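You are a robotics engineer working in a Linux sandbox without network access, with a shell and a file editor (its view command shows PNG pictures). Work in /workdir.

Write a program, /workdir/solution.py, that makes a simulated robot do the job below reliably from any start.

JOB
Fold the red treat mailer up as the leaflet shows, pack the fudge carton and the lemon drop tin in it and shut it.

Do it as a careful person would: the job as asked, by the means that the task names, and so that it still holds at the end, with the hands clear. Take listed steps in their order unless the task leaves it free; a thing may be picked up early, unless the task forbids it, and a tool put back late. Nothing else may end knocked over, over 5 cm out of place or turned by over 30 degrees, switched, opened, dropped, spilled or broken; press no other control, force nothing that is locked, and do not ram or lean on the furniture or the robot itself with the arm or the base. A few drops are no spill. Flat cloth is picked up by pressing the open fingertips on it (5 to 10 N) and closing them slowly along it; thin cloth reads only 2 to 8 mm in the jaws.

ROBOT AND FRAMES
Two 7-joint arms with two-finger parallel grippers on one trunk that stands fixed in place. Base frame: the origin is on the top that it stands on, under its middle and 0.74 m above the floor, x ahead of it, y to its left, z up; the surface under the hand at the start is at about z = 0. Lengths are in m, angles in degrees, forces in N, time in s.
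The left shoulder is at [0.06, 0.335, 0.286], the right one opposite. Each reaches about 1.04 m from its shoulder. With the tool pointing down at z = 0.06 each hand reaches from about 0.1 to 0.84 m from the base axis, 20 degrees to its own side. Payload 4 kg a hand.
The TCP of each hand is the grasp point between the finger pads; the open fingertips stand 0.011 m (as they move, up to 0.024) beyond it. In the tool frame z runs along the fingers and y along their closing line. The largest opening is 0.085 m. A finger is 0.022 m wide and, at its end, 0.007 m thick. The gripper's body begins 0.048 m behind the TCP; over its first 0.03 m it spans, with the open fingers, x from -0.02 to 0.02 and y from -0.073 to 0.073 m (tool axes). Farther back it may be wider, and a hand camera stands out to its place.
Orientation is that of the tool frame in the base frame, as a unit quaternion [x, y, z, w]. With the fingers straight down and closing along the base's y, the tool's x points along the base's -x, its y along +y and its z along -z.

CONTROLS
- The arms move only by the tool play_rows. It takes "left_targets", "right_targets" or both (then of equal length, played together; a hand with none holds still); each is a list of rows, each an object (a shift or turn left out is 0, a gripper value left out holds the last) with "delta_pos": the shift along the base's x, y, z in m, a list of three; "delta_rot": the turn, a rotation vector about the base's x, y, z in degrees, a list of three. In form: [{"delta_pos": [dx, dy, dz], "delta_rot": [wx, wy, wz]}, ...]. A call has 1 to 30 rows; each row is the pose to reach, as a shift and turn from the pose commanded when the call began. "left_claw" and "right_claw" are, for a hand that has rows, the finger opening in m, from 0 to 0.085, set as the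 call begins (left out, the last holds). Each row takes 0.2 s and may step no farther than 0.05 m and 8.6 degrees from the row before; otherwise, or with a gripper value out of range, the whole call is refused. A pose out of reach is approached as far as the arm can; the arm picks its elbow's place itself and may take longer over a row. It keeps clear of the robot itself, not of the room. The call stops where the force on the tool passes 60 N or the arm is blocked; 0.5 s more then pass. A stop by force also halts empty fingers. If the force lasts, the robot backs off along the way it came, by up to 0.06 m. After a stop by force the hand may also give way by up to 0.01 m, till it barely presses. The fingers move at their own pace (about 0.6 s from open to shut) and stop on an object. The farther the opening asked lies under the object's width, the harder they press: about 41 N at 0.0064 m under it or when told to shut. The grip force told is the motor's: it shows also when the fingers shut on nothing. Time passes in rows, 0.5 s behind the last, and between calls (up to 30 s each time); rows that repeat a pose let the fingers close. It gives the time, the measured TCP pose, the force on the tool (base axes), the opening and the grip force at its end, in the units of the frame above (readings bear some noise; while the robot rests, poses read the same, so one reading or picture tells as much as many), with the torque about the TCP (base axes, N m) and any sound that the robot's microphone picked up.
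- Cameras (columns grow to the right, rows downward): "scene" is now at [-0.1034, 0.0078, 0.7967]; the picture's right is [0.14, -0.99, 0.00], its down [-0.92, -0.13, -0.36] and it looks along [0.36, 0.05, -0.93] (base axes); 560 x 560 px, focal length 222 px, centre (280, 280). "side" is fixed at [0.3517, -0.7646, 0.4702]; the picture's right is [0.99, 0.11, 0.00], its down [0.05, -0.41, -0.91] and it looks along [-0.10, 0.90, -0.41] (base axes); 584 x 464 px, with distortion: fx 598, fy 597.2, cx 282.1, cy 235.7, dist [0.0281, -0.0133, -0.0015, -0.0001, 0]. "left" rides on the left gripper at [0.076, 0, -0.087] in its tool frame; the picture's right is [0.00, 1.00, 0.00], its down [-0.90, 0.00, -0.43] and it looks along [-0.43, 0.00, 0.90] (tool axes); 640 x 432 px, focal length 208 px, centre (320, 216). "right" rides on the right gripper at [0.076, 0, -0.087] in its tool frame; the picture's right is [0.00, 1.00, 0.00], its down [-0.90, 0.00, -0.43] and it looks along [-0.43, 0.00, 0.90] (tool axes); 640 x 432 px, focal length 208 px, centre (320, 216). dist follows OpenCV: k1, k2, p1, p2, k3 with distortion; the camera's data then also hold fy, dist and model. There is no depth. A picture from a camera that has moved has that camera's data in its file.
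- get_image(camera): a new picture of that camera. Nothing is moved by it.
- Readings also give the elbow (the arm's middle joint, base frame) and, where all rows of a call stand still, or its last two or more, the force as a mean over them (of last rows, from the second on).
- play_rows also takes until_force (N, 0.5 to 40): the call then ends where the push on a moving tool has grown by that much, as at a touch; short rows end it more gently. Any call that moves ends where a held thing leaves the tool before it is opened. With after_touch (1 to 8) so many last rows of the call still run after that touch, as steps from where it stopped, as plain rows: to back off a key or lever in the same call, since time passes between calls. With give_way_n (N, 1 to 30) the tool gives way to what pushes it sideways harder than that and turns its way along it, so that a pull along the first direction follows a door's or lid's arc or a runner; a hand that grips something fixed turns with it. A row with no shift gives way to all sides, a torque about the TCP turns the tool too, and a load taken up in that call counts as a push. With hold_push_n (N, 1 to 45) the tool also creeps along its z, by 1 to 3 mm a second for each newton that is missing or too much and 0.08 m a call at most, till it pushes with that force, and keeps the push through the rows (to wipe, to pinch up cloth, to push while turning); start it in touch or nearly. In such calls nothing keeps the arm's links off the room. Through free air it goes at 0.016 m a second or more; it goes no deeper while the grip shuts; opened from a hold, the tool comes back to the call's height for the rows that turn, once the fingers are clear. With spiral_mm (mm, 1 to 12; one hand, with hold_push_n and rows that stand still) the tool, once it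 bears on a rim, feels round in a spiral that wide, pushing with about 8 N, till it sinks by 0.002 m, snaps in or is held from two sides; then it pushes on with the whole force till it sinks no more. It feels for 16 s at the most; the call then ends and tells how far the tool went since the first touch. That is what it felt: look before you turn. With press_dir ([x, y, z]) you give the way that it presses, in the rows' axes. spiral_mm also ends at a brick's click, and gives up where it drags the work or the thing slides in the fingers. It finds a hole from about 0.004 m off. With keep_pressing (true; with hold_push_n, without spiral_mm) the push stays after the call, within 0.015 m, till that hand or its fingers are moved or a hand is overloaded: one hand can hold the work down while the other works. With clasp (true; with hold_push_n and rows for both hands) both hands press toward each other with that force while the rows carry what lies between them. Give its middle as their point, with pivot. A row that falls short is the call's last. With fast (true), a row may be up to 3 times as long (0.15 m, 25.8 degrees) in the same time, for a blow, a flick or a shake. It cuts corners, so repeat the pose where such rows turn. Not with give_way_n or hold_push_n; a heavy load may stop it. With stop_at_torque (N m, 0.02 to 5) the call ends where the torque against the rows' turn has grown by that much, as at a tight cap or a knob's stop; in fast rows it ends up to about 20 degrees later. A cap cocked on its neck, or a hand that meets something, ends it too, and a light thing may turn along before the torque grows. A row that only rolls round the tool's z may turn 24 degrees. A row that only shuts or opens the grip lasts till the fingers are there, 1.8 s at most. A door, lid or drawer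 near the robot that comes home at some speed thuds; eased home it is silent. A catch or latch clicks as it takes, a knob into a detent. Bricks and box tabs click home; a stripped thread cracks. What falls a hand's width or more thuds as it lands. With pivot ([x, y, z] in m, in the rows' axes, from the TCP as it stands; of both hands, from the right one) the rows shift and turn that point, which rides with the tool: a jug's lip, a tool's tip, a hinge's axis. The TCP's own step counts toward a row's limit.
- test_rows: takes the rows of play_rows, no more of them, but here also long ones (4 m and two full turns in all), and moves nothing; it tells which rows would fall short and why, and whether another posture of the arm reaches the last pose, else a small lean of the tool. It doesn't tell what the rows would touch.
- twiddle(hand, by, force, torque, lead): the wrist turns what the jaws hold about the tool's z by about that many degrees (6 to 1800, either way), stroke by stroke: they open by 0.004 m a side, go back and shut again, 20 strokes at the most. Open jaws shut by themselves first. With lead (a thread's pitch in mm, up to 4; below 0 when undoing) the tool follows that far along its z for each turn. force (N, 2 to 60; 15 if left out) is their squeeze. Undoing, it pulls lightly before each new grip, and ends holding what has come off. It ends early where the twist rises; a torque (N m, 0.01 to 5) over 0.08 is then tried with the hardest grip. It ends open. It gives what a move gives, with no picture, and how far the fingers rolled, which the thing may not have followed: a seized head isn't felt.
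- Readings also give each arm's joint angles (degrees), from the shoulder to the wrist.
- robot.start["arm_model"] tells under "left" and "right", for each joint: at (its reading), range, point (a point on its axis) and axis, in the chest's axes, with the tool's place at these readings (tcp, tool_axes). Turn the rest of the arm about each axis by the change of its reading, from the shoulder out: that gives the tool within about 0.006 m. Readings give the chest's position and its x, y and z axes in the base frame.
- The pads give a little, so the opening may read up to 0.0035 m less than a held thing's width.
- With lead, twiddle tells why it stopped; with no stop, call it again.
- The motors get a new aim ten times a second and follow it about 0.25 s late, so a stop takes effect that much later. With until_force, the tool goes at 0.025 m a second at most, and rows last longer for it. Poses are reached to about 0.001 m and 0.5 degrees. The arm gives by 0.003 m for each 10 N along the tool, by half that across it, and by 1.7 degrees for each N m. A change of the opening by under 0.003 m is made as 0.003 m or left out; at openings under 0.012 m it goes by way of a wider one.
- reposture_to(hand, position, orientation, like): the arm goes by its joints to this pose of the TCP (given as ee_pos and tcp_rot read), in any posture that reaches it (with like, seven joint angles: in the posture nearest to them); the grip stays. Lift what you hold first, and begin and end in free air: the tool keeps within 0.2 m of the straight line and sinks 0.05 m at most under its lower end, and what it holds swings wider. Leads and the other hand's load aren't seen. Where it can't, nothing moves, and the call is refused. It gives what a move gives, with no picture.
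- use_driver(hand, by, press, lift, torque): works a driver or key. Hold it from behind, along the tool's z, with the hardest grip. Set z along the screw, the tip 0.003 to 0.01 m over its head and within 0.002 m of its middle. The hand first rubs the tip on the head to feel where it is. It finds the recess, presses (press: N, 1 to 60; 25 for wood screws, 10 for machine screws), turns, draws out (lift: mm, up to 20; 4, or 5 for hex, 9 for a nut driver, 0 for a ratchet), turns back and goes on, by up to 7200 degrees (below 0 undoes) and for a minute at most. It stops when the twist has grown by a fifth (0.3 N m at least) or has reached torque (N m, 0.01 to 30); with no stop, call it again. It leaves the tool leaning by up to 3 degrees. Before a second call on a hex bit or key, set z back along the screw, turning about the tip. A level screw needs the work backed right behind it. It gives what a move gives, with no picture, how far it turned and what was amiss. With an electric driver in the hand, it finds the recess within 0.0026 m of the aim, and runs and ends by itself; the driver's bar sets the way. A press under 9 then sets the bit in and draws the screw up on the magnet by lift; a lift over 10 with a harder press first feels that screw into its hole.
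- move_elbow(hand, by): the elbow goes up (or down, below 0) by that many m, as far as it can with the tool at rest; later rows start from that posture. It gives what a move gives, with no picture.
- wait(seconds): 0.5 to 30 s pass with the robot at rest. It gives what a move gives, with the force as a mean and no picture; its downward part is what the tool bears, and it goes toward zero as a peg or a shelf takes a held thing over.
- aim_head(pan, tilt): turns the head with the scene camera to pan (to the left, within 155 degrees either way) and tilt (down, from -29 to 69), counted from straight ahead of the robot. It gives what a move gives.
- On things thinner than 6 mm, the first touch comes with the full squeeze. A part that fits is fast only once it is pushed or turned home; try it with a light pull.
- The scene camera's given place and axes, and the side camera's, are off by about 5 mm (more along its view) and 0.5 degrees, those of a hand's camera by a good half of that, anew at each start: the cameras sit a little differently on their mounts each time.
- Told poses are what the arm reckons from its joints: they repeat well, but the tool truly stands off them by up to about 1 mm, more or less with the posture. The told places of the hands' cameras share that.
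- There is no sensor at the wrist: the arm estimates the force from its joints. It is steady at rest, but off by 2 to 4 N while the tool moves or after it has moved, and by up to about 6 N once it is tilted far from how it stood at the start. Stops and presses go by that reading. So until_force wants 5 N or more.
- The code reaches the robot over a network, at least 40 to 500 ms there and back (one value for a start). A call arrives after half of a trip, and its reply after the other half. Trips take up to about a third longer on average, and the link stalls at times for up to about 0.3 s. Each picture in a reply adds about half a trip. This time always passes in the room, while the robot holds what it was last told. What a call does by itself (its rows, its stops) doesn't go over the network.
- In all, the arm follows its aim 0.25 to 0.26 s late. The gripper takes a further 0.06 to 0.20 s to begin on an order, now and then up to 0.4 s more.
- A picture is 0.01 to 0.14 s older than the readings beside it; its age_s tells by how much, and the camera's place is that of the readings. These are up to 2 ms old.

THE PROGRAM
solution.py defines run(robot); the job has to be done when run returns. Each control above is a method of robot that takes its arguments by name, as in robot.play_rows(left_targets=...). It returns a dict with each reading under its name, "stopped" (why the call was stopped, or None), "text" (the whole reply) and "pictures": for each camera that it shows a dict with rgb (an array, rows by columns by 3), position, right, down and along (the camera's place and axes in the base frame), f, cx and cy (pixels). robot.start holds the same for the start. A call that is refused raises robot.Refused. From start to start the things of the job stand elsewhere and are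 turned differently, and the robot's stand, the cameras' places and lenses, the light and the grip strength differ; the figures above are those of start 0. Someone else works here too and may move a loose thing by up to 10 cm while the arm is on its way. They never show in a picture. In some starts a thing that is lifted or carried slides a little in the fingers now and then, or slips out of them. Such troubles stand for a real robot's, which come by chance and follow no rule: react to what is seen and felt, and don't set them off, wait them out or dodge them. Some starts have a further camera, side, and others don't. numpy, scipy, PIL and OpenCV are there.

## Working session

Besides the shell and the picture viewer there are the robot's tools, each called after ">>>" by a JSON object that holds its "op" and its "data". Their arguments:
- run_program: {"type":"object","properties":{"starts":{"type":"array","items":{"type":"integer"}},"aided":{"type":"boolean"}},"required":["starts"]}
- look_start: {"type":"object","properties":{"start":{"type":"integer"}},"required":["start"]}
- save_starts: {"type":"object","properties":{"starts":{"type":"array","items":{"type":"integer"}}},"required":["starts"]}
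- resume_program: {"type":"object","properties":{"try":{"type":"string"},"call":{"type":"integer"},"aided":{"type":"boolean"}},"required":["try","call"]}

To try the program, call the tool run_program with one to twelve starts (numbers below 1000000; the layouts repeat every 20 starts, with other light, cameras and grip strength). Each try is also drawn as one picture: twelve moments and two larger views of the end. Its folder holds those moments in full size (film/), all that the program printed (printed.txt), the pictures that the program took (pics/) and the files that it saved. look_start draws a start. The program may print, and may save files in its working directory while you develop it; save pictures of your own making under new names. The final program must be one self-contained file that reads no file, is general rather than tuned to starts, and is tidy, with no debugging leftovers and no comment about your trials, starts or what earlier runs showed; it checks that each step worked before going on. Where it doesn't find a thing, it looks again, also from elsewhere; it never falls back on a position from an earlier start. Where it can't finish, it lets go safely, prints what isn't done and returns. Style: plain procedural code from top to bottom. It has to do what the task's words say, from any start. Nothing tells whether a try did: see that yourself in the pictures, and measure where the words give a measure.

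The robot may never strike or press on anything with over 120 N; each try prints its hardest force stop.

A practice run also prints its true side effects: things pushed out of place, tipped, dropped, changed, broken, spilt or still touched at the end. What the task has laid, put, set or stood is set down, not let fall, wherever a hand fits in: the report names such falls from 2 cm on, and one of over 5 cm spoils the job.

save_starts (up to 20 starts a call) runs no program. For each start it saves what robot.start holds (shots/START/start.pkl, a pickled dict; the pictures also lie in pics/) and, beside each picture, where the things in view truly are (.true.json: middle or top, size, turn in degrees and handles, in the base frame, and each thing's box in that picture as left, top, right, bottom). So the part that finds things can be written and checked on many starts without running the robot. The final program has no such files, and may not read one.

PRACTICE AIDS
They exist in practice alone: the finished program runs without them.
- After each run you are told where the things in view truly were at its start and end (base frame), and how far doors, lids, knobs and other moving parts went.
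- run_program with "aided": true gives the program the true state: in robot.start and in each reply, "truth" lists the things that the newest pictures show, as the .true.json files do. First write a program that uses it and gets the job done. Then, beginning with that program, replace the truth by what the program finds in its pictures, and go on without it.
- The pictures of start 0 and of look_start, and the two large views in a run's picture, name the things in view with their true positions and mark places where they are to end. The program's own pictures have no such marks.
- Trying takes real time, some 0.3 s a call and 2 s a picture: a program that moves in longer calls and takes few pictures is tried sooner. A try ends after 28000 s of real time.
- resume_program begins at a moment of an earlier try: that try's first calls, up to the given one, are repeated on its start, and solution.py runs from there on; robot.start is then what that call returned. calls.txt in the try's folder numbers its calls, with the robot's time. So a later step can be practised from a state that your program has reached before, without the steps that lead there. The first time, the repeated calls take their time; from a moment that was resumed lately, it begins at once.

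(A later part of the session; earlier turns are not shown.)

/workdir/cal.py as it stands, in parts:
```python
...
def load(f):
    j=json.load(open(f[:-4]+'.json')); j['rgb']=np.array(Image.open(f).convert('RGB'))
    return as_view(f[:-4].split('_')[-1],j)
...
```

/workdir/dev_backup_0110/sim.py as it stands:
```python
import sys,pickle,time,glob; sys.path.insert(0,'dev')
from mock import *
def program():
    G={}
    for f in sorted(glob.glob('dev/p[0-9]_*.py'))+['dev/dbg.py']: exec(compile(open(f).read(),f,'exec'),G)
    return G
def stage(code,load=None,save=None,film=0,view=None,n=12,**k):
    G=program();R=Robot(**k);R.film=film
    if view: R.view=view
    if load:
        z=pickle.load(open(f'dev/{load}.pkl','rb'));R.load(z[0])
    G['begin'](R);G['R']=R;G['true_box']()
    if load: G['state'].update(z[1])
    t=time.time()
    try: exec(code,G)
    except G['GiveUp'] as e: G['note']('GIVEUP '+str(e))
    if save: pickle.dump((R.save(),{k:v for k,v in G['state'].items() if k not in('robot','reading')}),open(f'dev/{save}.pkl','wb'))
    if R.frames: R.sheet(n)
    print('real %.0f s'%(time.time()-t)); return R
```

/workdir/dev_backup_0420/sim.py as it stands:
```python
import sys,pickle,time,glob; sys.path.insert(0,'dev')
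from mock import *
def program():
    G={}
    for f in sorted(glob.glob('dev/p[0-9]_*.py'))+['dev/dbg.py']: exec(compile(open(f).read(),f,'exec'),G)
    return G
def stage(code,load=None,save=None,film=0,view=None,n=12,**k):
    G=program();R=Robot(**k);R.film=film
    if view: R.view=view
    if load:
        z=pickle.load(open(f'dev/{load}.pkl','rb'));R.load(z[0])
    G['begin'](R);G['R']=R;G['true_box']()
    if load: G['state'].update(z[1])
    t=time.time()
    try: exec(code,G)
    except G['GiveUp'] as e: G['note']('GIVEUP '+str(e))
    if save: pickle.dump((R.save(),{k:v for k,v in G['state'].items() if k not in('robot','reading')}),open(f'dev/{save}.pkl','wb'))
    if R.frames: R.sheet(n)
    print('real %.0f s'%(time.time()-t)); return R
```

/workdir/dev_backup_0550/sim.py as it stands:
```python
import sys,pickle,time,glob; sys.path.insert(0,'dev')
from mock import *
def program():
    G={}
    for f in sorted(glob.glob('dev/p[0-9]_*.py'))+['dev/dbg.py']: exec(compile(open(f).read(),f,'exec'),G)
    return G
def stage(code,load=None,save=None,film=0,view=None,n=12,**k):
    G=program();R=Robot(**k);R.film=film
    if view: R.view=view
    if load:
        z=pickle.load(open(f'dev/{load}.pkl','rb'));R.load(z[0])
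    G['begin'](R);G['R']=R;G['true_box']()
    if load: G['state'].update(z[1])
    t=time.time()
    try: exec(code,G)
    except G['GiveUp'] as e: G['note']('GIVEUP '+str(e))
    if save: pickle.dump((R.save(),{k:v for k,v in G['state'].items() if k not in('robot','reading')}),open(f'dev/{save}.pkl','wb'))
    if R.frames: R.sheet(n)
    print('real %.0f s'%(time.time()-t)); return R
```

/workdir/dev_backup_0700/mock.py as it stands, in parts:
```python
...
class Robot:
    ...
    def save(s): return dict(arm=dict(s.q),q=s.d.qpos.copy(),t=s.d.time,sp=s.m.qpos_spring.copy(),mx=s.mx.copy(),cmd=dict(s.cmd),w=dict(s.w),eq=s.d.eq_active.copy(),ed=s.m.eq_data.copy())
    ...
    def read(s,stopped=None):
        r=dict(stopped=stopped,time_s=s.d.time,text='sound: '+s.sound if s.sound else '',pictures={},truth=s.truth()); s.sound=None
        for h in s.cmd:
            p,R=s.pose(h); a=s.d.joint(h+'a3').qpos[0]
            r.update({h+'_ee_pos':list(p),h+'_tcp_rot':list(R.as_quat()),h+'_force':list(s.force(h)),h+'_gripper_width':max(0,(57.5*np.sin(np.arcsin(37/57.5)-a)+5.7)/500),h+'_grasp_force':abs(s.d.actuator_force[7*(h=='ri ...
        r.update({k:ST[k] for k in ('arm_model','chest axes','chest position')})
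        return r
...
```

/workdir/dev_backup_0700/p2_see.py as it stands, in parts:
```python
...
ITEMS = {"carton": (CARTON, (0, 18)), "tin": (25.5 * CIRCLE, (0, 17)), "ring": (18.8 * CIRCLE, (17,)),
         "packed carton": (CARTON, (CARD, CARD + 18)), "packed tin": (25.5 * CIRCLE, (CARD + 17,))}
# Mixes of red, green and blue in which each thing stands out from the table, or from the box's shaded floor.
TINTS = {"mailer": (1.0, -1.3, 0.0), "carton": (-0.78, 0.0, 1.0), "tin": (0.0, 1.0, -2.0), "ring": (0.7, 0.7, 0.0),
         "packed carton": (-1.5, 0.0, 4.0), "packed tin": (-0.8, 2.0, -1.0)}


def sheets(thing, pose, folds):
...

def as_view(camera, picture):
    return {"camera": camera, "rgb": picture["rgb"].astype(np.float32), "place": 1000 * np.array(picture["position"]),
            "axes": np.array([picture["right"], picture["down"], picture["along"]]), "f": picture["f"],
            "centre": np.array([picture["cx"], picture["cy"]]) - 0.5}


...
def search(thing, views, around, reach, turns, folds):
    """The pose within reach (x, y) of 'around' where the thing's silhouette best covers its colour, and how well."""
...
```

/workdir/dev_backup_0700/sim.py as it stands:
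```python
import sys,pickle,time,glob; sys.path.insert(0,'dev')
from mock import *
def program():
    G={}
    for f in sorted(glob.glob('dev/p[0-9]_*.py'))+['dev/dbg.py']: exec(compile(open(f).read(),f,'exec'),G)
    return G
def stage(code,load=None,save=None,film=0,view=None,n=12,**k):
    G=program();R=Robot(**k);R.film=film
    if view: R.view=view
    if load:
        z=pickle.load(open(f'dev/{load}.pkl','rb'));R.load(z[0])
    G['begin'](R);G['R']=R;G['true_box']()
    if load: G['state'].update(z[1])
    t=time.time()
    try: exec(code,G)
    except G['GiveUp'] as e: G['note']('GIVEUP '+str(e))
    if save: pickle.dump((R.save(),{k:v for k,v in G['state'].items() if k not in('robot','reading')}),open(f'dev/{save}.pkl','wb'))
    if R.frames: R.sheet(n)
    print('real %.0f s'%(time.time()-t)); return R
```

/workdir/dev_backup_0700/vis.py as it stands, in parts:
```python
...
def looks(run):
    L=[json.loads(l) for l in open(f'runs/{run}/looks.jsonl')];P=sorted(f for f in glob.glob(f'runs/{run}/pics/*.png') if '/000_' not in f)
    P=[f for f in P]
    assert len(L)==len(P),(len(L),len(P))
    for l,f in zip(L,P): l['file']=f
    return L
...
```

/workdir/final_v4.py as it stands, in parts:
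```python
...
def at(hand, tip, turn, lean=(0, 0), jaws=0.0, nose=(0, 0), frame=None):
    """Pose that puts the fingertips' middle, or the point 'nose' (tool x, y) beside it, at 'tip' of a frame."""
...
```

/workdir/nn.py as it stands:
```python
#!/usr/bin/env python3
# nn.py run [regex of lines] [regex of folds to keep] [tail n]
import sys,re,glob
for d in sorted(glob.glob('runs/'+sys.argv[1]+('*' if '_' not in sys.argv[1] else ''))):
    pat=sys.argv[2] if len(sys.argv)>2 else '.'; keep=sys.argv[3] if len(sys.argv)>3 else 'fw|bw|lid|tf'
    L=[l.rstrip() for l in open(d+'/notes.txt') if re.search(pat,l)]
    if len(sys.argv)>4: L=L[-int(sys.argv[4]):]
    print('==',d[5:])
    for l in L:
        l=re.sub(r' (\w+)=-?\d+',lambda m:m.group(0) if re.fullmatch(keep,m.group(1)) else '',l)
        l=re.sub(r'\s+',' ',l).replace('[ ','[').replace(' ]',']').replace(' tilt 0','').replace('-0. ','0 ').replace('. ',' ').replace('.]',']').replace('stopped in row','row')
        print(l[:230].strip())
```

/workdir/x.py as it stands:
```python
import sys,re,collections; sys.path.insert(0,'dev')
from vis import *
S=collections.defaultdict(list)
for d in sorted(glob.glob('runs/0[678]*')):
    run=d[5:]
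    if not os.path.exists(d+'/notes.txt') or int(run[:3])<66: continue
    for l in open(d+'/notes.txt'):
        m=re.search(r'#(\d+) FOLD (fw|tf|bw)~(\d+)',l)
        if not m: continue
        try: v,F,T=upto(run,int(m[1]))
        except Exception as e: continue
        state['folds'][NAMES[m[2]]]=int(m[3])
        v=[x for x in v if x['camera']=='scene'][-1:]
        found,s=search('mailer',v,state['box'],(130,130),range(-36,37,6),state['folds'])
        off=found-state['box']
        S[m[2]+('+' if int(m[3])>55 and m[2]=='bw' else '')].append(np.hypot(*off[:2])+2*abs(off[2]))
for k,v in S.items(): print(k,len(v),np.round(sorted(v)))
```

View /workdir/v.png

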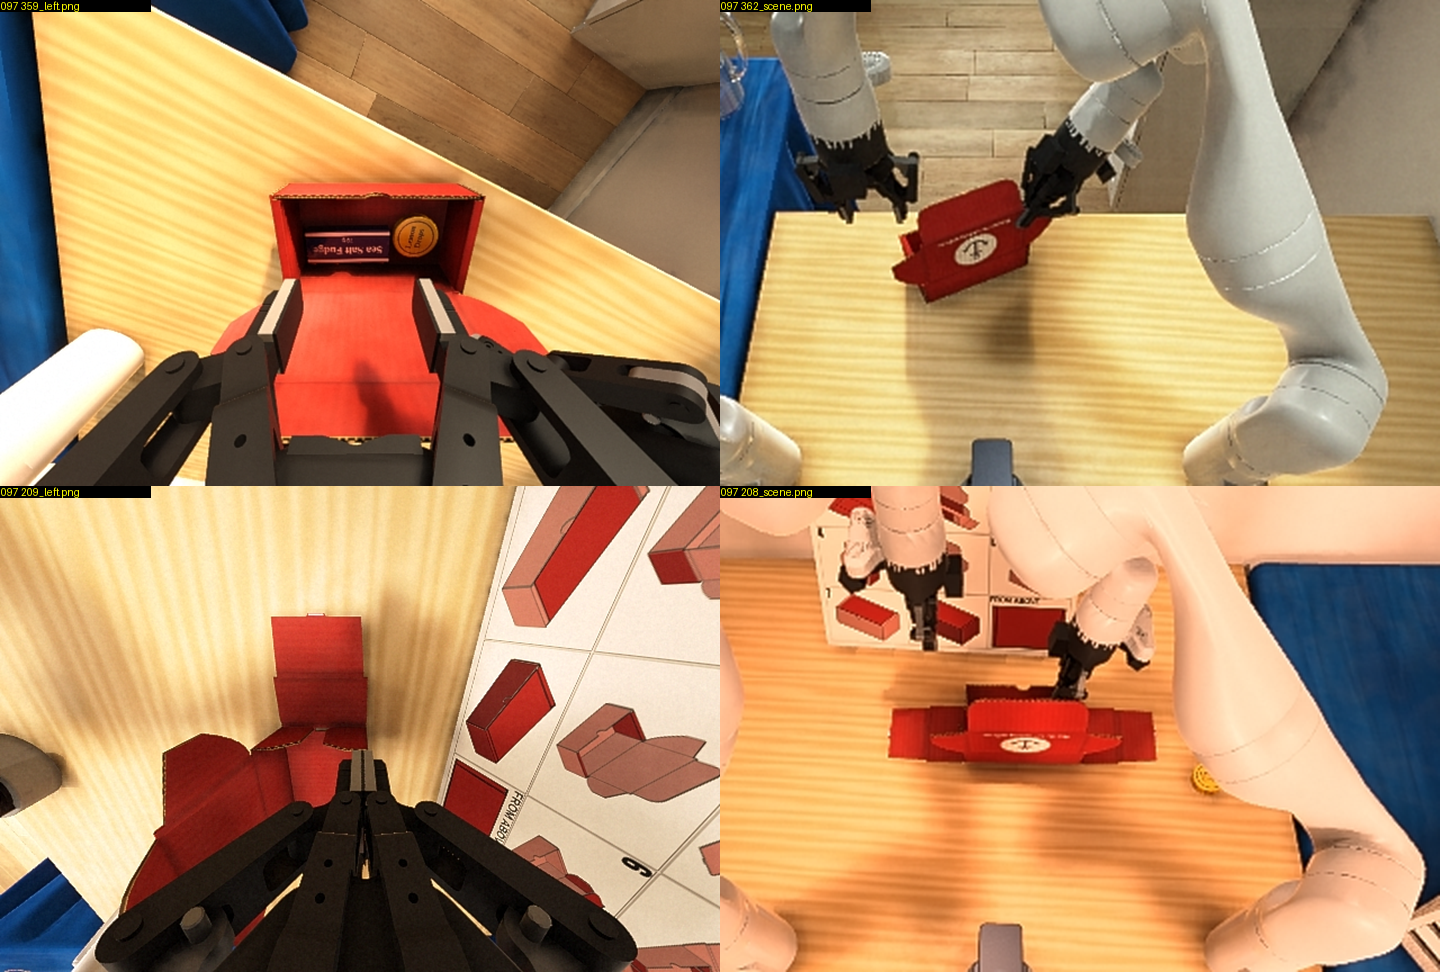

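```bash
cd /workdir && cat t.py | head -70; ls *.py; for r in runs/*; do [ -f $r/looks.jsonl ] && [ $(wc -l < $r/looks.jsonl) -gt 100 ] && echo -n "${r#runs/}:$(wc -l < $r/looks.jsonl)/$(ls $r/pics/*.png | grep -v /000_ | wc -l) "; done; nproc; ls shots | wc -l
```

```text
# mock harness glue (do not overwrite; scratch scripts go to x.py)
import sys,json,glob; sys.path.insert(0,'dev')
from sim import *
def layout(k):
    T={}
    for f in glob.glob(f'shots/{k}/**/*.true.json',recursive=True):
        for t in json.load(open(f))['things']: T[t['name']]=t
    p=lambda n:(1000*T[n]['centre'][0],1000*T[n]['centre'][1],T[n]['yaw'])
    return dict(box=p('red treat mailer'),items=(p('fudge carton'),p('lemon drop tin')[:2]))
cal.py
ear_var.py
final.py
final_v1.py
final_v2.py
final_v3.py
final_v4.py
lf.py
nn.py
rs.py
solution.py
summ.py
t.py
t10.py
t11.py
t12.py
t13.py
t14.py
t15.py
t16.py
t2.py
t3.py
t4.py
t5.py
t6.py
t7.py
t8.py
t9.py
x.py
069_start14:141/141 069_start18:108/108 069_start2:106/106 069_start7:130/130 070_start0:126/126 070_start13:121/121 070_start22:131/131 070_start38:105/105 070_start5:131/131 070_start9:129/129 075_start101:136/136 075_start103:140/140 075_start104:135/135 075_start106:135/135 075_start108:152/152 075_start110:135/135 075_start111:141/141 075_start112:180/180 083_start303:141/141 083_start314:141/141 097_start800:135/135 097_start813:135/135 097_start821:155/155 097_start825:148/148 097_start842:123/123 097_start863:150/150 097_start884:135/135 097_start906:135/135 097_start927:140/140 097_start969:139/139 097_start998:141/141 2
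20
```

```bash
cd /workdir && grep -h "near packed" runs/*/notes.txt | awk '{print $5, int($6)}' | sort -k1,1 -k2n | awk '{a[$1]=a[$1]" "$2} END{for(k in a) print k, a[k]}'; echo; grep -h "FOLD [rl][fb]e" runs/*/notes.txt | sed 's/|.*//' | awk '{$1="";$2="";$3="";print}' | sed 's/\[ */[/' | awk '{gsub(/[][]/,""); m=($2>$3?$2:$3); print $4-m, $1}' | sort -n | head -20 | tr '\n' ';'; echo; grep -h "FOLD [rl]lw" runs/*/notes.txt | sed 's/|.*//' | awk '{$1="";$2="";$3="";print}' | sed 's/\[ */[/' | awk '{gsub(/[][]/,""); m=($2>$3?$2:$3); print $4-m, $1}' | sort -n | head -20 | tr '\n' ';'
```

```text
tin  0 1 1 1 1 1 1 2 2 2 2 2 3 3 3 3 3 3 4 4 4 4 4 4 5 5 5 5 5 5 5 5 6 6 6 6 6 7 7 8 8 9 9 18 47 57 61 63 65 66 70 70 73 74 74 76 76 77 77 77 78 78 79 79 79 79 79 79 79 80 80 80 81 81 81 81 81 81 82 83 83 83 84 84 85 85 85 85 86 87 87 88 89 89
carton  4 13 35 35 41 41 60 62 64 66 68 69 69 70 70 70 71 71 71 71 71 71 73 73 73 74 75 75 75 75 75 76 76 76 77 77 78 78 78 78 79 79 80 81 82 82 82 82 83 83 84 84 84 84 84 84 85 85 85 85 85 85 85 85 85 86 86 86 86 86 86 86 86 86 86 86 86 86 87 87 87 87 87 88 88 88 88 89 89 89 89 90 90 91

-1132 rbe~5;-1131 rbe~5;-1123 rbe~5;-1120 rbe~5;-1079 rbe~5;-1051 rbe~5;-1050 rbe~5;-1046 rbe~5;-1033 rbe~5;-1013 lbe~5;-1000 rbe~5;-992 lbe~5;-985 lbe~5;-975 lbe~5;-973 lbe~5;-968 lbe~5;-968 lbe~5;-945 lbe~5;-935 lbe~5;-933 lbe~5;
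-1037 llw~0;-842 llw~0;-423 rlw~30;-366 rlw~30;748 rlw~90;816 llw~90;818 llw~90;827 rlw~90;833 llw~90;839 rlw~90;845 rlw~90;854 llw~90;860 llw~90;860 rlw~90;863 llw~90;863 llw~90;865 llw~90;870 llw~90;870 llw~90;871 rlw~90;
```

```bash
cd /workdir && cat > ds.py <<'P'
# offline picture set: exec the dev parts, load(run) -> list of (look record, file)
import json,sys,glob,re,numpy as np
from PIL import Image
def use(src=None):
    s=open(src).read() if src else ''.join(open(f).read() for f in sorted(glob.glob('dev/p[0-9]_*.py')))
    s=''.join(l for l in s.splitlines(True) if not re.match(r'\s*(note\w*|watch)\(',l))
    g={}; exec(s,g); return g
def records(run):
    L=[json.loads(l) for l in open(f'runs/{run}/looks.jsonl')]
    P=[f for f in sorted(glob.glob(f'runs/{run}/pics/*.png')) if '/000_' not in f]
    return list(zip(L,P)) if len(L)==len(P) else []
def picture(f):
    j=json.load(open(f[:-4]+'.json')); j['rgb']=np.array(Image.open(f).convert('RGB')); return j
def cam(f): return f[:-4].split('_')[-1]
def setstate(g,l): g['state'].update(mounts={c:np.array(m) for c,m in l['mounts'].items()},box=np.array(l['box']),folds=dict(l['folds']))
DEV=[r[5:-12] for r in sorted(glob.glob('runs/*/looks.jsonl')) if len(open(r).readlines())>60]
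P
cat > x.py <<'P'
from ds import *
import cv2
g=use()
for run in DEV:
    out={}
    for l,f in records(run)[8::2]:
        if not l['box']: continue
        setstate(g,l); v=g['as_view'](cam(f),picture(f)); rgb=v['rgb']
        m=g['silhouette'](rgb.shape[:2],[g['project'](v,fc) for fc in g['faces'](v,g['sheets']('mailer',g['state']['box'],l['folds']))])
        inner=cv2.erode(m,np.ones((7,7)))>0; ring=(cv2.dilate(m,np.ones((61,61)))-cv2.dilate(m,np.ones((15,15))))>0
        c=rgb[inner]; t=rgb[ring]
        c=c[(c[:,0]>70)&(c[:,1]<.5*c[:,0])]; t=t[(t[:,0]>90)&(t[:,1]>.45*t[:,0])&(t[:,2]<.8*t[:,1])]
        if len(c)<300 or len(t)<300: continue
        out.setdefault(cam(f),[]).append(np.r_[np.median(t[:,0]),np.median(t[:,1:]/t[:,:1],0)*100,np.median(c[:,1:]/c[:,:1],0)*100])
    print('%-13s'%run,' | '.join('%s %3d g%2d±%d b%2d±%d c%2d %2d'%(k[0],*np.c_[np.median(a,0),np.std(a,0)].ravel()[[0,2,3,4,5,6,8]]) for k,a in sorted(out.items())))
P
time python3 x.py
```

```text
Traceback (most recent call last):
  File "/workdir/x.py", line 9, in <module>
    m=g['silhouette'](rgb.shape[:2],[g['project'](v,fc) for fc in g['faces'](v,g['sheets']('mailer',g['state']['box'],l['folds']))])
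                                     ~~~~~~~~~~~~^^^^^^
  File "<string>", line 310, in project
KeyError: 'side'

real	0m1.168s
user	0m1.118s
sys	0m0.060s
```

```bash
cd /workdir && sed -i "s/if not l\['box'\]: continue/if not l['box'] or cam(f)=='side': continue/" x.py && time python3 x.py
```

```text
062_start1    l 199 g83±2 b56±4 c26 21 | r 217 g85±3 b58±3 c28 24 | s 162 g82±0 b53±0 c26 20
062_start14   l 255 g86±7 b56±6 c26 20 | r 166 g82±4 b52±4 c26 18 | s 250 g81±1 b51±1 c27 21
062_start16   l 225 g83±4 b54±6 c28 20 | r 194 g80±4 b50±5 c25 19 | s 233 g79±0 b49±1 c25 18
062_start4    l 250 g88±5 b59±4 c29 23 | r 250 g87±6 b58±7 c26 20 | s 214 g82±0 b55±0 c25 18
062_start7    l 243 g84±5 b57±4 c27 22 | r 219 g85±3 b60±4 c27 22 | s 214 g81±0 b53±0 c26 20
064_start1    l 206 g82±2 b54±3 c28 23 | r 232 g85±3 b59±3 c28 24 | s 161 g82±0 b53±1 c26 21
067_start1    l 193 g83±3 b57±4 c27 21 | r 236 g84±2 b58±2 c30 25 | s 161 g82±1 b53±1 c26 21
067_start10   l 217 g85±6 b56±8 c27 20 | r 255 g92±7 b58±6 c27 19 | s 228 g84±0 b54±0 c28 21
067_start14   l 244 g81±11 b48±8 c26 19 | r 180 g81±4 b50±4 c26 19 | s 246 g80±1 b50±2 c27 21
067_start16   l 199 g82±6 b52±8 c27 20 | r 197 g79±4 b50±5 c26 19 | s 233 g79±1 b48±2 c26 19
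067_start4    l 238 g84±6 b55±6 c27 21 | r 253 g88±5 b60±6 c27 21 | s 214 g82±1 b55±1 c25 19
067_start7    l 237 g82±7 b56±7 c27 22 | r 227 g85±3 b60±4 c28 23 | s 215 g80±0 b53±0 c26 21
069_start14   l 254 g82±7 b50±5 c23 16 | r 184 g83±3 b52±3 c22 15 | s 248 g80±1 b50±1 c26 19
069_start18   l 242 g83±4 b56±4 c29 23 | r 166 g83±1 b55±1 c24 19 | s 185 g82±0 b52±0 c20 15
069_start2    l 229 g85±4 b56±5 c28 21 | r 236 g79±5 b50±5 c29 21 | s 246 g83±1 b55±2 c19 12
069_start7    l 245 g82±6 b57±6 c26 21 | r 217 g80±3 b56±3 c22 17 | s 209 g79±1 b52±1 c23 16
070_start0    l 220 g84±4 b58±5 c25 20 | r 207 g85±3 b58±4 c22 16 | s 208 g77±1 b48±1 c21 15
070_start13   l 181 g81±2 b54±3 c24 18 | r 216 g81±3 b53±4 c24 17 | s 192 g80±1 b52±1 c23 17
070_start22   l 227 g84±4 b58±4 c28 23 | r 227 g83±4 b55±4 c27 21 | s 235 g82±1 b57±1 c19 14
070_start38   l 201 g79±1 b52±2 c25 20 | r 217 g79±1 b53±2 c24 20 | s 195 g78±0 b51±0 c18 14
070_start5    l 216 g82±3 b52±4 c25 19 | r 242 g85±4 b55±4 c24 17 | s 210 g83±1 b53±1 c25 19
070_start9    l 229 g79±2 b52±2 c25 19 | r 217 g80±3 b53±2 c23 17 | s 197 g84±1 b56±1 c26 21
075_start101  l 202 g78±2 b52±3 c23 17 | r 224 g78±3 b52±3 c21 16 | s 194 g75±1 b48±1 c21 15
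075_start103  l 208 g78±3 b52±4 c23 17 | r 250 g80±3 b54±4 c23 17 | s 236 g84±1 b57±1 c25 19
075_start104  l 227 g90±3 b62±4 c31 24 | r 241 g87±4 b58±5 c26 19 | s 224 g83±1 b56±1 c18 12
075_start106  l 204 g78±2 b52±3 c22 17 | r 221 g71±2 b44±2 c19 13 | s 214 g79±0 b53±1 c21 17
075_start108  l 195 g87±4 b58±5 c26 20 | r 247 g82±5 b53±5 c24 18 | s 196 g85±1 b56±1 c25 18
075_start110  l 231 g83±5 b56±6 c25 18 | r 226 g83±3 b52±4 c23 16 | s 218 g86±1 b56±2 c24 16
075_start111  l 229 g81±4 b56±4 c25 20 | r 207 g87±4 b61±4 c25 21 | s 189 g81±2 b55±2 c23 18
075_start112  l 210 g85±3 b59±4 c24 19 | r 214 g82±3 b55±3 c23 17 | s 194 g81±0 b52±1 c23 17
083_start303  l 240 g78±5 b52±6 c22 16 | r 234 g85±4 b57±4 c25 19 | s 207 g81±2 b55±2 c22 17
083_start314  l 218 g85±5 b59±6 c25 20 | r 230 g80±4 b54±4 c22 17 | s 210 g80±1 b54±1 c22 17
097_start800  l 206 g82±3 b52±4 c25 18 | r 211 g85±3 b55±3 c24 18 | s 221 g81±1 b49±1 c24 17
097_start813  l 232 g84±3 b58±4 c26 21 | r 204 g81±3 b53±3 c22 16 | s 182 g78±0 b50±1 c21 16
097_start821  l 216 g81±3 b54±4 c25 20 | r 199 g85±3 b58±3 c24 19 | s 211 g82±0 b54±1 c23 18
097_start825  l 239 g84±3 b57±3 c25 20 | r 217 g83±3 b57±3 c23 17 | s 213 g80±1 b54±1 c23 18
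097_start842  l 254 g80±4 b47±4 c28 18 | r 202 g79±3 b49±3 c27 18 | s 214 g84±2 b57±2 c18 11
097_start863  l 186 g79±3 b50±4 c22 15 | r 208 g81±3 b52±3 c22 16 | s 190 g81±0 b51±1 c21 16
097_start884  l 232 g82±3 b54±3 c30 24 | r 207 g86±3 b57±2 c28 22 | s 197 g82±0 b53±1 c20 14
097_start906  l 199 g83±2 b57±3 c25 21 | r 214 g80±2 b53±2 c23 18 | s 186 g83±0 b53±1 c24 18
097_start927  l 212 g80±3 b54±4 c24 20 | r 226 g83±3 b58±3 c24 19 | s 181 g82±1 b54±1 c24 20
097_start948  l 237 g81±4 b53±4 c24 18 | r 234 g84±6 b55±6 c27 21 | s 253 g70±2 b39±2 c21 12
097_start969  l 211 g84±5 b57±6 c23 16 | r 220 g88±4 b59±5 c26 19 | s 193 g83±1 b53±2 c24 17
097_start998  l 219 g86±2 b58±2 c25 19 | r 203 g82±1 b54±2 c23 17 | s 204 g85±0 b56±0 c20 15
real	0m39.212s
user	0m32.951s
sys	0m1.056s
```

```bash
cd /workdir && cat > pk.py <<'P'
# collects the views into the open box (dev and tidy runs) -> pk.pkl: (file, box, mounts)
from ds import *
import pickle,os
g=use(); out=[]
for run in sorted(os.listdir('runs')):
    if int(run[:3])<69: continue
    P=[f for f in sorted(glob.glob(f'runs/{run}/pics/*.png')) if '/000_' not in f]
    for i in range(3,len(P)):
        n=[int(os.path.basename(f).split('_')[0]) for f in P[i-3:i+1]]
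        if n[3]-n[0]==3 and [cam(f) for f in P[i-3:i]]==['scene','left','right'] and cam(P[i]) in('left','right'):
            j=json.load(open(P[i][:-4]+'.json')); pos=1000*np.array(j['position']); al=np.array(j['along']); r=np.array(j['right'])
            if abs(pos[2]-265)<25 and abs(al[2]+.9)<.02:
                g['state'].update(mounts={c:np.zeros(6) for c in('scene','left','right')})
                views=[g['as_view'](cam(f),picture(f)) for f in P[i-3:i]]
                yaw=np.degrees(np.arctan2(al[1],al[0]))-90; side=1 if cam(P[i])=='left' else -1
                box=np.r_[pos[:2]-g['turned']((15*side,-106),yaw),yaw]
                folds={'front':89,'back':90,'lid':0,'tuck':30,**{k+m:v for m in '+-' for k,v in(('front ear',90),('back ear',90),('outer',90),('top',92),('inner',88))}}
                box,_,sh=g['fit']('mailer',views,box,folds)
                out.append((P[i],box)); 
print(len(out),len({f.split('/')[1] for f,_ in out})); pickle.dump(out,open('pk.pkl','wb'))
P
time python3 pk.py
cat > x.py <<'P'
from ds import *
import pickle,cv2
g=use(); g['state'].update(mounts={c:np.zeros(6) for c in('scene','left','right')})
D=pickle.load(open('pk.pkl','rb')); last={}
for f,b in D: last[f.split('/')[1]]=(f,b)
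T=[]
for f,b in last.values():
    v=g['as_view'](cam(f),picture(f))
    xs,ys=np.meshgrid(np.arange(-90,90,1.),np.arange(-55,55,1.))
    grid=np.dstack([b[:2]+g['turned'](np.dstack([xs,ys]),b[2]),np.full(xs.shape,20.)])
    t=g['sample'](v['rgb'],g['project'](v,grid)).astype(np.uint8).copy(); cv2.putText(t,f.split('/')[1].replace('_start',' '),(2,10),0,.35,(255,255,255)); T.append(t)
T+=[T[0]*0]*(-len(T)%9)
Image.fromarray(np.vstack([np.hstack(T[i:i+9]) for i in range(0,len(T),9)])).save('v.png')
P
python3 x.py
```

```text
216 79
real	0m20.972s
user	0m19.408s
sys	0m0.515s
```

View /workdir/v.png

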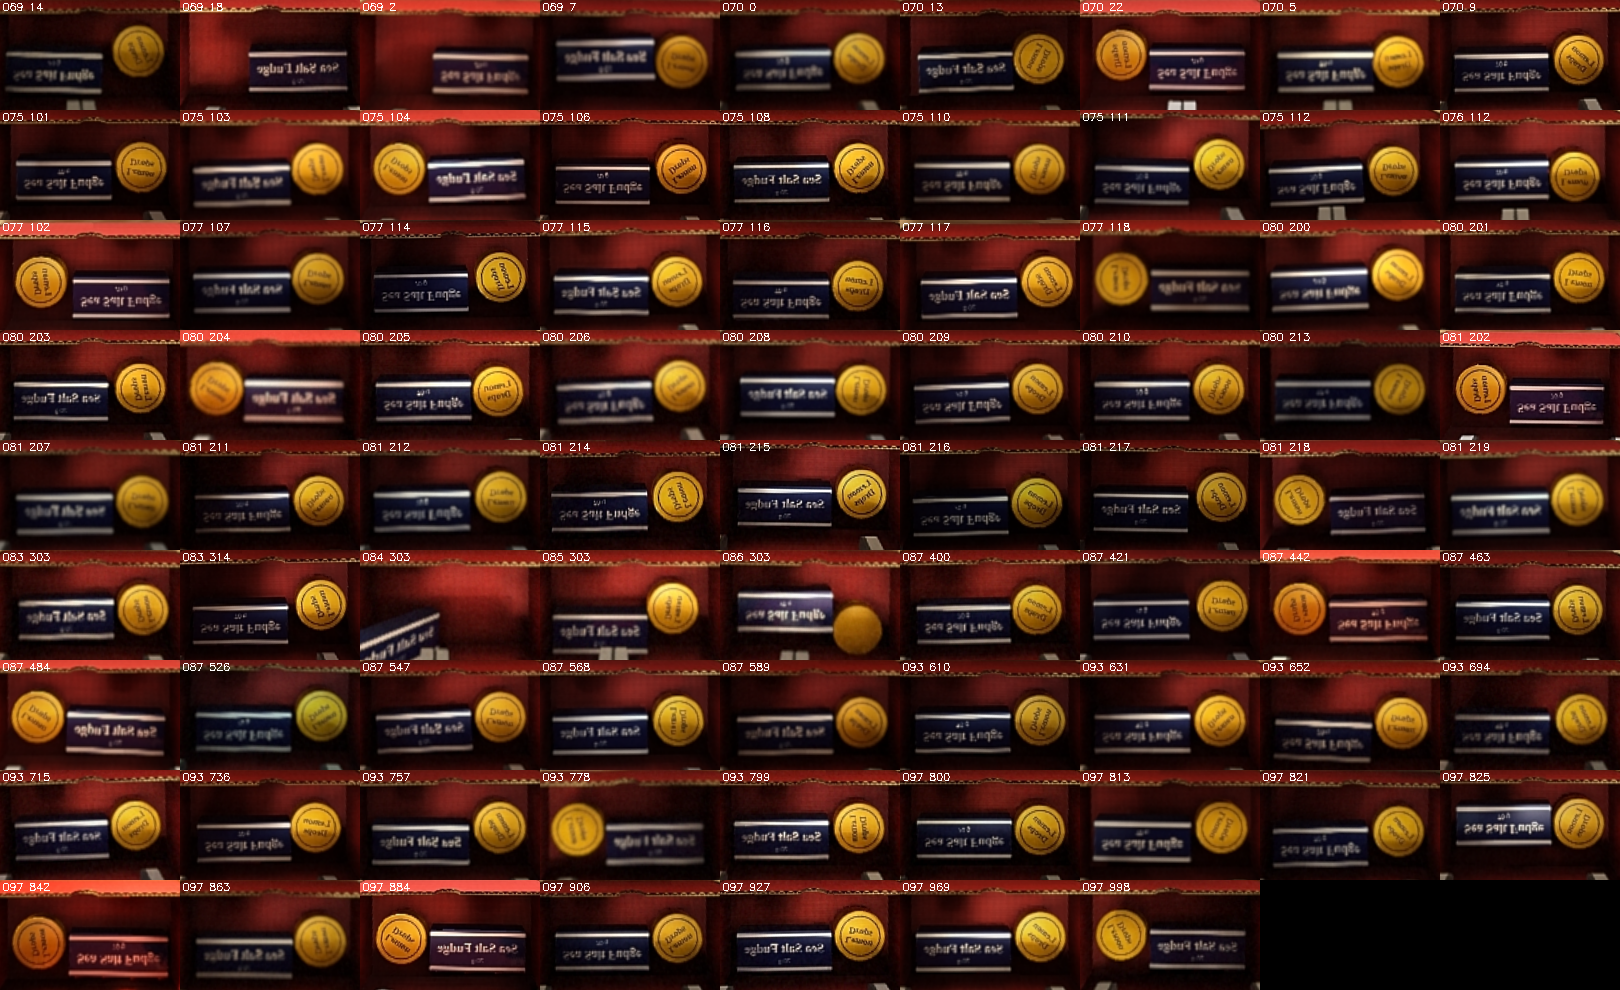

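```bash
cd /workdir && cat > x.py <<'P'
from ds import *
import pickle,cv2
g=use(); g['state'].update(mounts={c:np.zeros(6) for c in('scene','left','right')})
D=pickle.load(open('pk.pkl','rb')); last={}
for f,b in D: last[f.split('/')[1]]=(f,b)
rows=[]
for f,b in last.values():
    v=g['as_view'](cam(f),picture(f))
    def patch(c,yaw,hx,hy,z):
        xs,ys=np.meshgrid(np.arange(-hx,hx,1.),np.arange(-hy,hy,1.))
        return g['sample'](v['rgb'],g['project'](v,np.dstack([c[:2]+g['turned'](np.dstack([xs,ys]),yaw),np.full(xs.shape,z)]))).reshape(-1,3)
    t,st=g['search']('packed tin',[v],b,(62,62),(0,),{}); c,sc=g['search']('packed carton',[v],b,(62,62),range(0,180,9),{})
    if st<.15 or sc<.2: continue
    m=lambda p:np.median(p,0)
    T,C,A=m(patch(t,0,15,15,20)),m(patch(c,c[2],44,14,21)),patch(b,b[2],82,48,10)
    F=A[(A[:,1]<.4*A[:,0])&(A[:,2]<.4*A[:,0])]; lit=m(F[F[:,0]>np.percentile(F[:,0],80)]); dark=m(F[F[:,0]<np.percentile(F[:,0],30)])
    r=lambda x:'%3d g%2d b%2d'%(x[0],100*x[1]/x[0],100*x[2]/x[0])
    rows.append((T[1]/T[0],'%-8s tin %s carton %3d %3d %3d lit %s dark %s | %2d %2d'%(f.split('/')[1].replace('_start',' '),r(T),*C,r(lit),r(dark),100*st,100*sc)))
rows.sort(); print('\n'.join(r[1] for r in rows[:12]+rows[12:-8:6]+rows[-8:]))
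P
python3 x.py
```

```text
097 842  tin 160 g45 b 7 carton  61  14  22 lit 137 g36 b19 dark  31 g16 b12 | 19 35
087 442  tin 180 g50 b 8 carton  48  16  26 lit 110 g23 b16 dark  23 g13 b11 | 45 68
086 303  tin 142 g58 b 4 carton  68  56  76 lit 147 g29 b23 dark  16 g19 b14 | 70 84
097 884  tin 204 g58 b13 carton  49  23  34 lit 124 g29 b17 dark  24 g16 b12 | 60 78
075 106  tin 174 g59 b14 carton  16   8  21 lit 128 g22 b16 dark  14 g12 b 7 | 56 74
069 7    tin 136 g59 b 8 carton  32  27  38 lit 118 g22 b16 dark  11 g14 b12 | 75 85
070 22   tin 192 g59 b13 carton  38  18  38 lit 219 g31 b26 dark  30 g17 b15 | 66 77
081 202  tin 193 g60 b12 carton  40  17  38 lit 227 g31 b27 dark  30 g17 b14 | 62 78
087 589  tin 137 g61 b12 carton  18  12  20 lit 103 g23 b14 dark  13 g14 b 8 | 68 81
077 102  tin 195 g62 b13 carton  40  18  37 lit 229 g35 b28 dark  36 g21 b16 | 77 90
069 14   tin 125 g62 b 8 carton  11   9  22 lit  59 g27 b17 dark  13 g15 b 8 | 84 78
080 204  tin 206 g63 b16 carton  65  41  49 lit 235 g33 b25 dark  27 g17 b13 | 69 86
076 112  tin 154 g64 b11 carton  27  26  46 lit 137 g29 b23 dark  21 g19 b12 | 75 75
080 203  tin 186 g67 b12 carton  18  15  30 lit 128 g25 b18 dark  13 g19 b15 | 76 84
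093 652  tin 180 g68 b16 carton  17  13  26 lit 124 g26 b21 dark  26 g17 b11 | 81 87
080 210  tin 174 g68 b14 carton  21  17  32 lit 121 g26 b19 dark  11 g17 b12 | 81 86
097 800  tin 153 g69 b13 carton  18  17  33 lit 108 g25 b17 dark   8 g17 b10 | 79 83
093 631  tin 190 g70 b15 carton  25  22  35 lit 121 g25 b16 dark  11 g14 b 9 | 83 86
080 209  tin 176 g70 b16 carton  20  17  33 lit 114 g25 b19 dark  11 g17 b11 | 80 87
081 214  tin 203 g71 b11 carton  14  10  24 lit  97 g20 b14 dark  12 g13 b11 | 79 84
097 821  tin 177 g72 b12 carton  12  11  28 lit  87 g23 b17 dark  15 g18 b13 | 86 90
087 568  tin 173 g72 b14 carton  16  14  33 lit 118 g28 b24 dark  17 g21 b13 | 87 90
097 927  tin 202 g73 b18 carton  16  14  34 lit 131 g25 b19 dark  14 g17 b13 | 79 86
081 212  tin 166 g73 b16 carton  22  23  41 lit 101 g27 b21 dark  12 g19 b15 | 88 90
080 200  tin 233 g73 b19 carton  39  36  55 lit 142 g27 b21 dark  19 g16 b10 | 88 87
081 219  tin 187 g74 b15 carton  28  29  44 lit 123 g26 b20 dark  23 g19 b11 | 86 87
081 215  tin 192 g76 b23 carton  18  17  33 lit 125 g29 b25 dark  10 g13 b 9 | 75 77
075 111  tin 202 g77 b18 carton  15  13  31 lit 129 g28 b24 dark  14 g18 b13 | 86 85
097 969  tin 204 g79 b20 carton  25  19  31 lit 143 g28 b22 dark  13 g15 b11 | 84 83
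087 526  tin 142 g86 b23 carton  13  16  37 lit  90 g34 b32 dark  11 g24 b20 | 87 85
```

```bash
cd /workdir && python3 - <<'P'
p='dev/p2_see.py'; s=open(p).read()
s=s.replace('''def as_view(camera, picture):
    return {"camera": camera, "rgb": picture["rgb"].astype(np.float32), "place": 1000 * np.array(picture["position"]),
''','''def balanced(rgb):
    """A picture without the camera's colour cast, which is judged by the table's wood."""
    red, green, blue = rgb[::4, ::4].reshape(-1, 3).T + 1.0
    wood = (red > 90) & (green > 0.52 * red) & (blue > 0.35 * green) & (blue < 0.8 * green)
    if wood.mean() < 0.05:
        return np.float32(rgb)
    seen = np.median([green[wood] / red[wood], blue[wood] / red[wood]], axis=1)
    return np.float32(rgb * np.r_[1.0, np.clip(WOOD / seen, 0.85, 1.4)])


def as_view(camera, picture):
    return {"camera": camera, "rgb": balanced(picture["rgb"]), "place": 1000 * np.array(picture["position"]),
''')
s=s.replace('''"packed tin": (-0.8, 2.0, -1.0)}
''','''"packed tin": (-0.8, 2.0, -1.0)}
WOOD = np.array([0.81, 0.53])   # the table's green and blue as shares of its red
''')
open(p,'w').write(s)
P
cat > fe.py <<'P'
# re-measures every FOLD note of the dev runs with two versions and optional extra casts
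from ds import *
import collections
LONG = {'floor': 'floor', 'fw': 'front', 'bw': 'back', 'lid': 'lid', 'tf': 'tuck'}
for a, m in (('r', '+'), ('l', '-')): LONG.update({a + 'fe': 'front ear' + m, a + 'be': 'back ear' + m, a + 'lw': 'wing' + m, a + 'ow': 'outer' + m})
def cases(runs):
    for run in runs:
        R=records(run); at={l['n']:i for i,(l,f) in enumerate(R)}
        for line in open(f'runs/{run}/notes.txt'):
            m=re.search(r'#(\d+) FOLD (\w+)~(-?\d+)',line)
            if not m or int(m[1]) not in at: continue
            i=j=at[int(m[1])]
            while cam(R[j][1])!='scene': j-=1
            yield run,LONG[m[2]],int(m[3]),R[i][0],[f for _,f in R[j:i+1]]
def casted(p,cast): return {**p,'rgb':np.clip(p['rgb']*np.array(cast),0,255).astype(np.uint8)}
def remeasure(g,name,val,l,pics):
    setstate(g,l); views=[g['as_view'](c,p) for c,p in pics]
    ang=(-10,5,85) if 'ear' in name else (0,30,90) if 'wing' in name else np.sign(val or 1)*np.arange(12) if name=='floor' else range(0,96,3) if name=='lid' else range(0,55,5) if name=='back' and val<55 else range(0,100,5)
    return abs(g['measure_fold'](name,views,ang))
if __name__=='__main__':
    G={'old':use('final_v4.py'),'new':use()}; casts=eval(sys.argv[1]); res=collections.defaultdict(collections.Counter)
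    for run,name,val,l,fs in cases([r for r in DEV if r>=sys.argv[2]]):
        P=[(cam(f),picture(f)) for f in fs]; key=name.rstrip('+-')+('<' if name=='back' and val<55 else '')
        for cast in casts:
            pics=[(c,casted(p,cast)) for c,p in P]
            for k,g in G.items(): res[key,cast,k][int(remeasure(g,name,val,l,pics))]+=1
    for k in sorted(res): print(*k,' '.join('%dx%d'%(n,v) for v,n in sorted(res[k].items())))
P
time python3 fe.py "[(1,1,1),(1.1,.93,.85),(.9,1.05,1.12)]" 075
```

```text
back (0.9, 1.05, 1.12) new 24x85
back (0.9, 1.05, 1.12) old 24x85
back (1, 1, 1) new 1x80 23x85
back (1, 1, 1) old 24x85
back (1.1, 0.93, 0.85) new 1x80 23x85
back (1.1, 0.93, 0.85) old 4x80 20x85
back ear (0.9, 1.05, 1.12) new 44x85
back ear (0.9, 1.05, 1.12) old 44x85
back ear (1, 1, 1) new 44x85
back ear (1, 1, 1) old 44x85
back ear (1.1, 0.93, 0.85) new 44x85
back ear (1.1, 0.93, 0.85) old 44x85
back< (0.9, 1.05, 1.12) new 11x35 11x40
back< (0.9, 1.05, 1.12) old 7x35 15x40
back< (1, 1, 1) new 12x35 10x40
back< (1, 1, 1) old 12x35 10x40
back< (1.1, 0.93, 0.85) new 13x35 9x40
back< (1.1, 0.93, 0.85) old 19x35 3x40
floor (0.9, 1.05, 1.12) new 6x8 34x9 2x10
floor (0.9, 1.05, 1.12) old 5x8 35x9 2x10
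floor (1, 1, 1) new 7x8 33x9 2x10
floor (1, 1, 1) old 6x8 34x9 2x10
floor (1.1, 0.93, 0.85) new 7x8 33x9 2x10
floor (1.1, 0.93, 0.85) old 10x8 31x9 1x10
front (0.9, 1.05, 1.12) new 17x90 5x95
front (0.9, 1.05, 1.12) old 17x90 5x95
front (1, 1, 1) new 17x90 5x95
front (1, 1, 1) old 1x85 16x90 5x95
front (1.1, 0.93, 0.85) new 1x85 17x90 4x95
front (1.1, 0.93, 0.85) old 2x85 17x90 3x95
front ear (0.9, 1.05, 1.12) new 46x85
front ear (0.9, 1.05, 1.12) old 46x85
front ear (1, 1, 1) new 46x85
front ear (1, 1, 1) old 3x5 43x85
front ear (1.1, 0.93, 0.85) new 3x5 43x85
front ear (1.1, 0.93, 0.85) old 4x5 42x85
lid (0.9, 1.05, 1.12) new 1x84 3x90 17x93
lid (0.9, 1.05, 1.12) old 1x84 3x90 17x93
lid (1, 1, 1) new 1x84 3x90 17x93
lid (1, 1, 1) old 1x84 3x90 17x93
lid (1.1, 0.93, 0.85) new 1x84 3x90 17x93
lid (1.1, 0.93, 0.85) old 1x84 4x90 16x93
outer (0.9, 1.05, 1.12) new 27x50 15x55
outer (0.9, 1.05, 1.12) old 25x50 17x55
outer (1, 1, 1) new 27x50 15x55
outer (1, 1, 1) old 27x50 15x55
outer (1.1, 0.93, 0.85) new 29x50 13x55
outer (1.1, 0.93, 0.85) old 32x50 10x55
tuck (0.9, 1.05, 1.12) new 3x50 14x55 5x60
tuck (0.9, 1.05, 1.12) old 1x50 13x55 8x60
tuck (1, 1, 1) new 3x50 14x55 5x60
tuck (1, 1, 1) old 3x50 14x55 5x60
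tuck (1.1, 0.93, 0.85) new 3x50 15x55 4x60
tuck (1.1, 0.93, 0.85) old 1x0 8x50 12x55 1x60
wing (0.9, 1.05, 1.12) new 40x90
wing (0.9, 1.05, 1.12) old 40x90
wing (1, 1, 1) new 40x90
wing (1, 1, 1) old 40x90
wing (1.1, 0.93, 0.85) new 40x90
wing (1.1, 0.93, 0.85) old 40x90
real	2m5.990s
user	2m1.645s
sys	0m3.705s
```

```bash
cd /workdir && grep -H "FOLD lid~8" runs/0[789]*/notes.txt | cut -c1-100; cat > x.py <<'P'
from fe import *
g=use()
def margin(name,l,views,thr,angles):
    st=g['state']; shapes=[g['sheets']("mailer", st["box"], {**st["folds"], name: a}) for a in angles]; sc=np.zeros(3)
    for view in views:
        size = np.linalg.norm(view["place"] - np.r_[st["box"][:2], 0]) / view["f"]
        red = ((g['colour_map']("mailer", view) > thr) - 0.5) * size ** 2
        sc += [np.sum(red * g['silhouette'](red.shape, [g['project'](view, f) for f in g['faces'](view, s)])) for s in shapes]
    return sc[2]-sc[:2].max()
res=collections.defaultdict(list)
for run,name,val,l,fs in cases([r for r in DEV if r>='069']):
    if 'ear' not in name and 'wing' not in name: continue
    P=[(cam(f),picture(f)) for f in fs]; setstate(g,l)
    for cast in ((1,1,1),(1.1,.93,.85)):
        views=[g['as_view'](c,casted(p,cast)) for c,p in P]
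        for thr in (.8,.99): res[name[:-1],cast,thr].append(margin(name,l,views,thr,(-10,5,85) if 'ear' in name else (0,30,90)))
for k in sorted(res): a=np.sort(res[k]).astype(int); print(*k,a[:9],int(np.median(a)),a[-1])
P
time python3 x.py
```

```text
runs/097_start863/notes.txt: 641 #436 FOLD lid~84 
back ear (1, 1, 1) 0.8 [-2758 -2541 -2532 -2382 -2241 -2192 -2177 -2042 -1131] 1046 1985
back ear (1, 1, 1) 0.99 [-2608 -2542 -2483 -2386 -2243 -2196 -2196 -2104 -1131] 1050 1918
back ear (1.1, 0.93, 0.85) 0.8 [-3008 -2676 -2557 -2369 -2224 -2176 -2035 -1990 -1131] 1044 2098
back ear (1.1, 0.93, 0.85) 0.99 [-2786 -2541 -2488 -2384 -2243 -2192 -2171 -2063 -1131] 1048 1954
front ear (1, 1, 1) 0.8 [-1622 -1412 -1350 -1253 -1253 -1147 -1037  -937  -880] 608 727
front ear (1, 1, 1) 0.99 [-1496 -1196 -1139 -1115 -1045 -1012  -910  -860  -746] 605 727
front ear (1.1, 0.93, 0.85) 0.8 [-1665 -1456 -1455 -1435 -1398 -1214 -1061  -949  -948] 604 727
front ear (1.1, 0.93, 0.85) 0.99 [-1584 -1285 -1253 -1250 -1244 -1093  -952  -874  -851] 605 727
wing (1, 1, 1) 0.8 [-951 -818 -428 -362  733  815  817  827  833] 885 997
wing (1, 1, 1) 0.99 [-1078  -855  -403  -386   815   817   827   833   844] 888 997
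wing (1.1, 0.93, 0.85) 0.8 [-694 -688 -501 -354  706  795  815  817  827] 885 997
wing (1.1, 0.93, 0.85) 0.99 [-993 -838 -434 -372  775  815  817  827  833] 885 997
real	0m41.020s
user	0m40.218s
sys	0m0.484s
```

```bash
cd /workdir && sed -i "s/r>='069'/r>='075'/" x.py && python3 x.py; python3 nn.py 097_start863 . 'lid|tf' 22
```

```text
back ear (1, 1, 1) 0.8 [ 988  991  992  993  996 1003 1008 1010 1016] 1054 1157
back ear (1, 1, 1) 0.99 [ 991  992  993  996 1009 1010 1014 1015 1017] 1055 1157
back ear (1.1, 0.93, 0.85) 0.8 [ 987  988  988  992  993  996 1003 1007 1008] 1050 1157
back ear (1.1, 0.93, 0.85) 0.99 [ 991  992  993  996 1009 1010 1014 1015 1017] 1054 1157
front ear (1, 1, 1) 0.8 [579 579 585 586 591 598 598 602 603] 639 727
front ear (1, 1, 1) 0.99 [563 579 585 588 591 593 598 600 602] 637 727
front ear (1.1, 0.93, 0.85) 0.8 [-640 -623 -619  548  582  583  585  598  599] 639 727
front ear (1.1, 0.93, 0.85) 0.99 [220 271 294 563 579 585 588 593 600] 638 727
wing (1, 1, 1) 0.8 [733 815 817 827 833 838 844 859 860] 888 997
wing (1, 1, 1) 0.99 [815 817 827 833 844 859 860 863 869] 894 997
wing (1.1, 0.93, 0.85) 0.8 [706 795 815 817 827 827 833 844 859] 888 997
wing (1.1, 0.93, 0.85) 0.99 [775 815 817 827 833 844 859 860 863] 888 997
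== 097_start863
560 #378 wing R d[-0.9 -0.1 -1] z115.9 F[4 -2 4]
562 #380 lid moved L d[-0.1 1.2 -1] z146.6 F[0 0 0]
562 #381 FOLD llw~90 [0 277 1184]
570 #386 straight
576 #389 lid gripped 2.8 R d[-0.1 -0.5 0.9] z162.3 F[1 1 3]
579 #395 LOC [70 65 20] moved [0 0.5 0.3]
581 #396 lid moved R d[0.8 -0.4 5.1] z162.5 F[-1 -1 9]
589 #398 wing L d[0.6 1.2 -1.2] z115.7 F[1 0 1]
592 #400 lid moved R d[0.1 -0.9 0.9] z162.3 F[1 0 0]
592 #401 FOLD rlw~90 [0 192 1107]
599 #406 LOC [76 40 37] moved [2 1.2 0.1]
601 #407 lid moved R d[-0.3 -0.7 1] z161.7 F[-1 -2 3]
604 #412 LOC [83 40 62] moved [0.7 -0.9 -0.2] lid~1 tf~15
609 #414 backed L d[0 0.6 -0.6] z53.9 F[1 0 0] R d[0.2 -0.6 0.5] z47.0 F[2 -2 0]
611 #416 lowered L d[0 1.2 -0.5] z54.0 F[0 2 0] R d[1.2 -0.8 2.5] z62.2 F[2 0 2]
617 #419 guided L d[0.5 2.3 -1] z91.1 F[2 3 0] R d[0.2 -1.2 0.9] z60.6 F[0 -1 1]
618 #421 entered L d[-0.2 1.8 -1.7] z84.3 F[1 3 0] R d[0.8 0 3.6] z64.6 F[0 1 5]
635 #431 home L d[1.4 6.1 2.9] z78.0 F[1 10 10] R d[0.5 -4.4 -0.5] z51.9 F[1 -7 1]
641 #436 FOLD lid~84
641 #439 LOC [91 48 65] moved [1.5 -6.8 0.3] lid~84
658 #447 home L d[0.6 0.5 4.6] z80.2 F[-2 4 12] R d[0.3 -0.5 0.9] z250.9 F[2 2 0]
662 #451 FOLD lid~93
```

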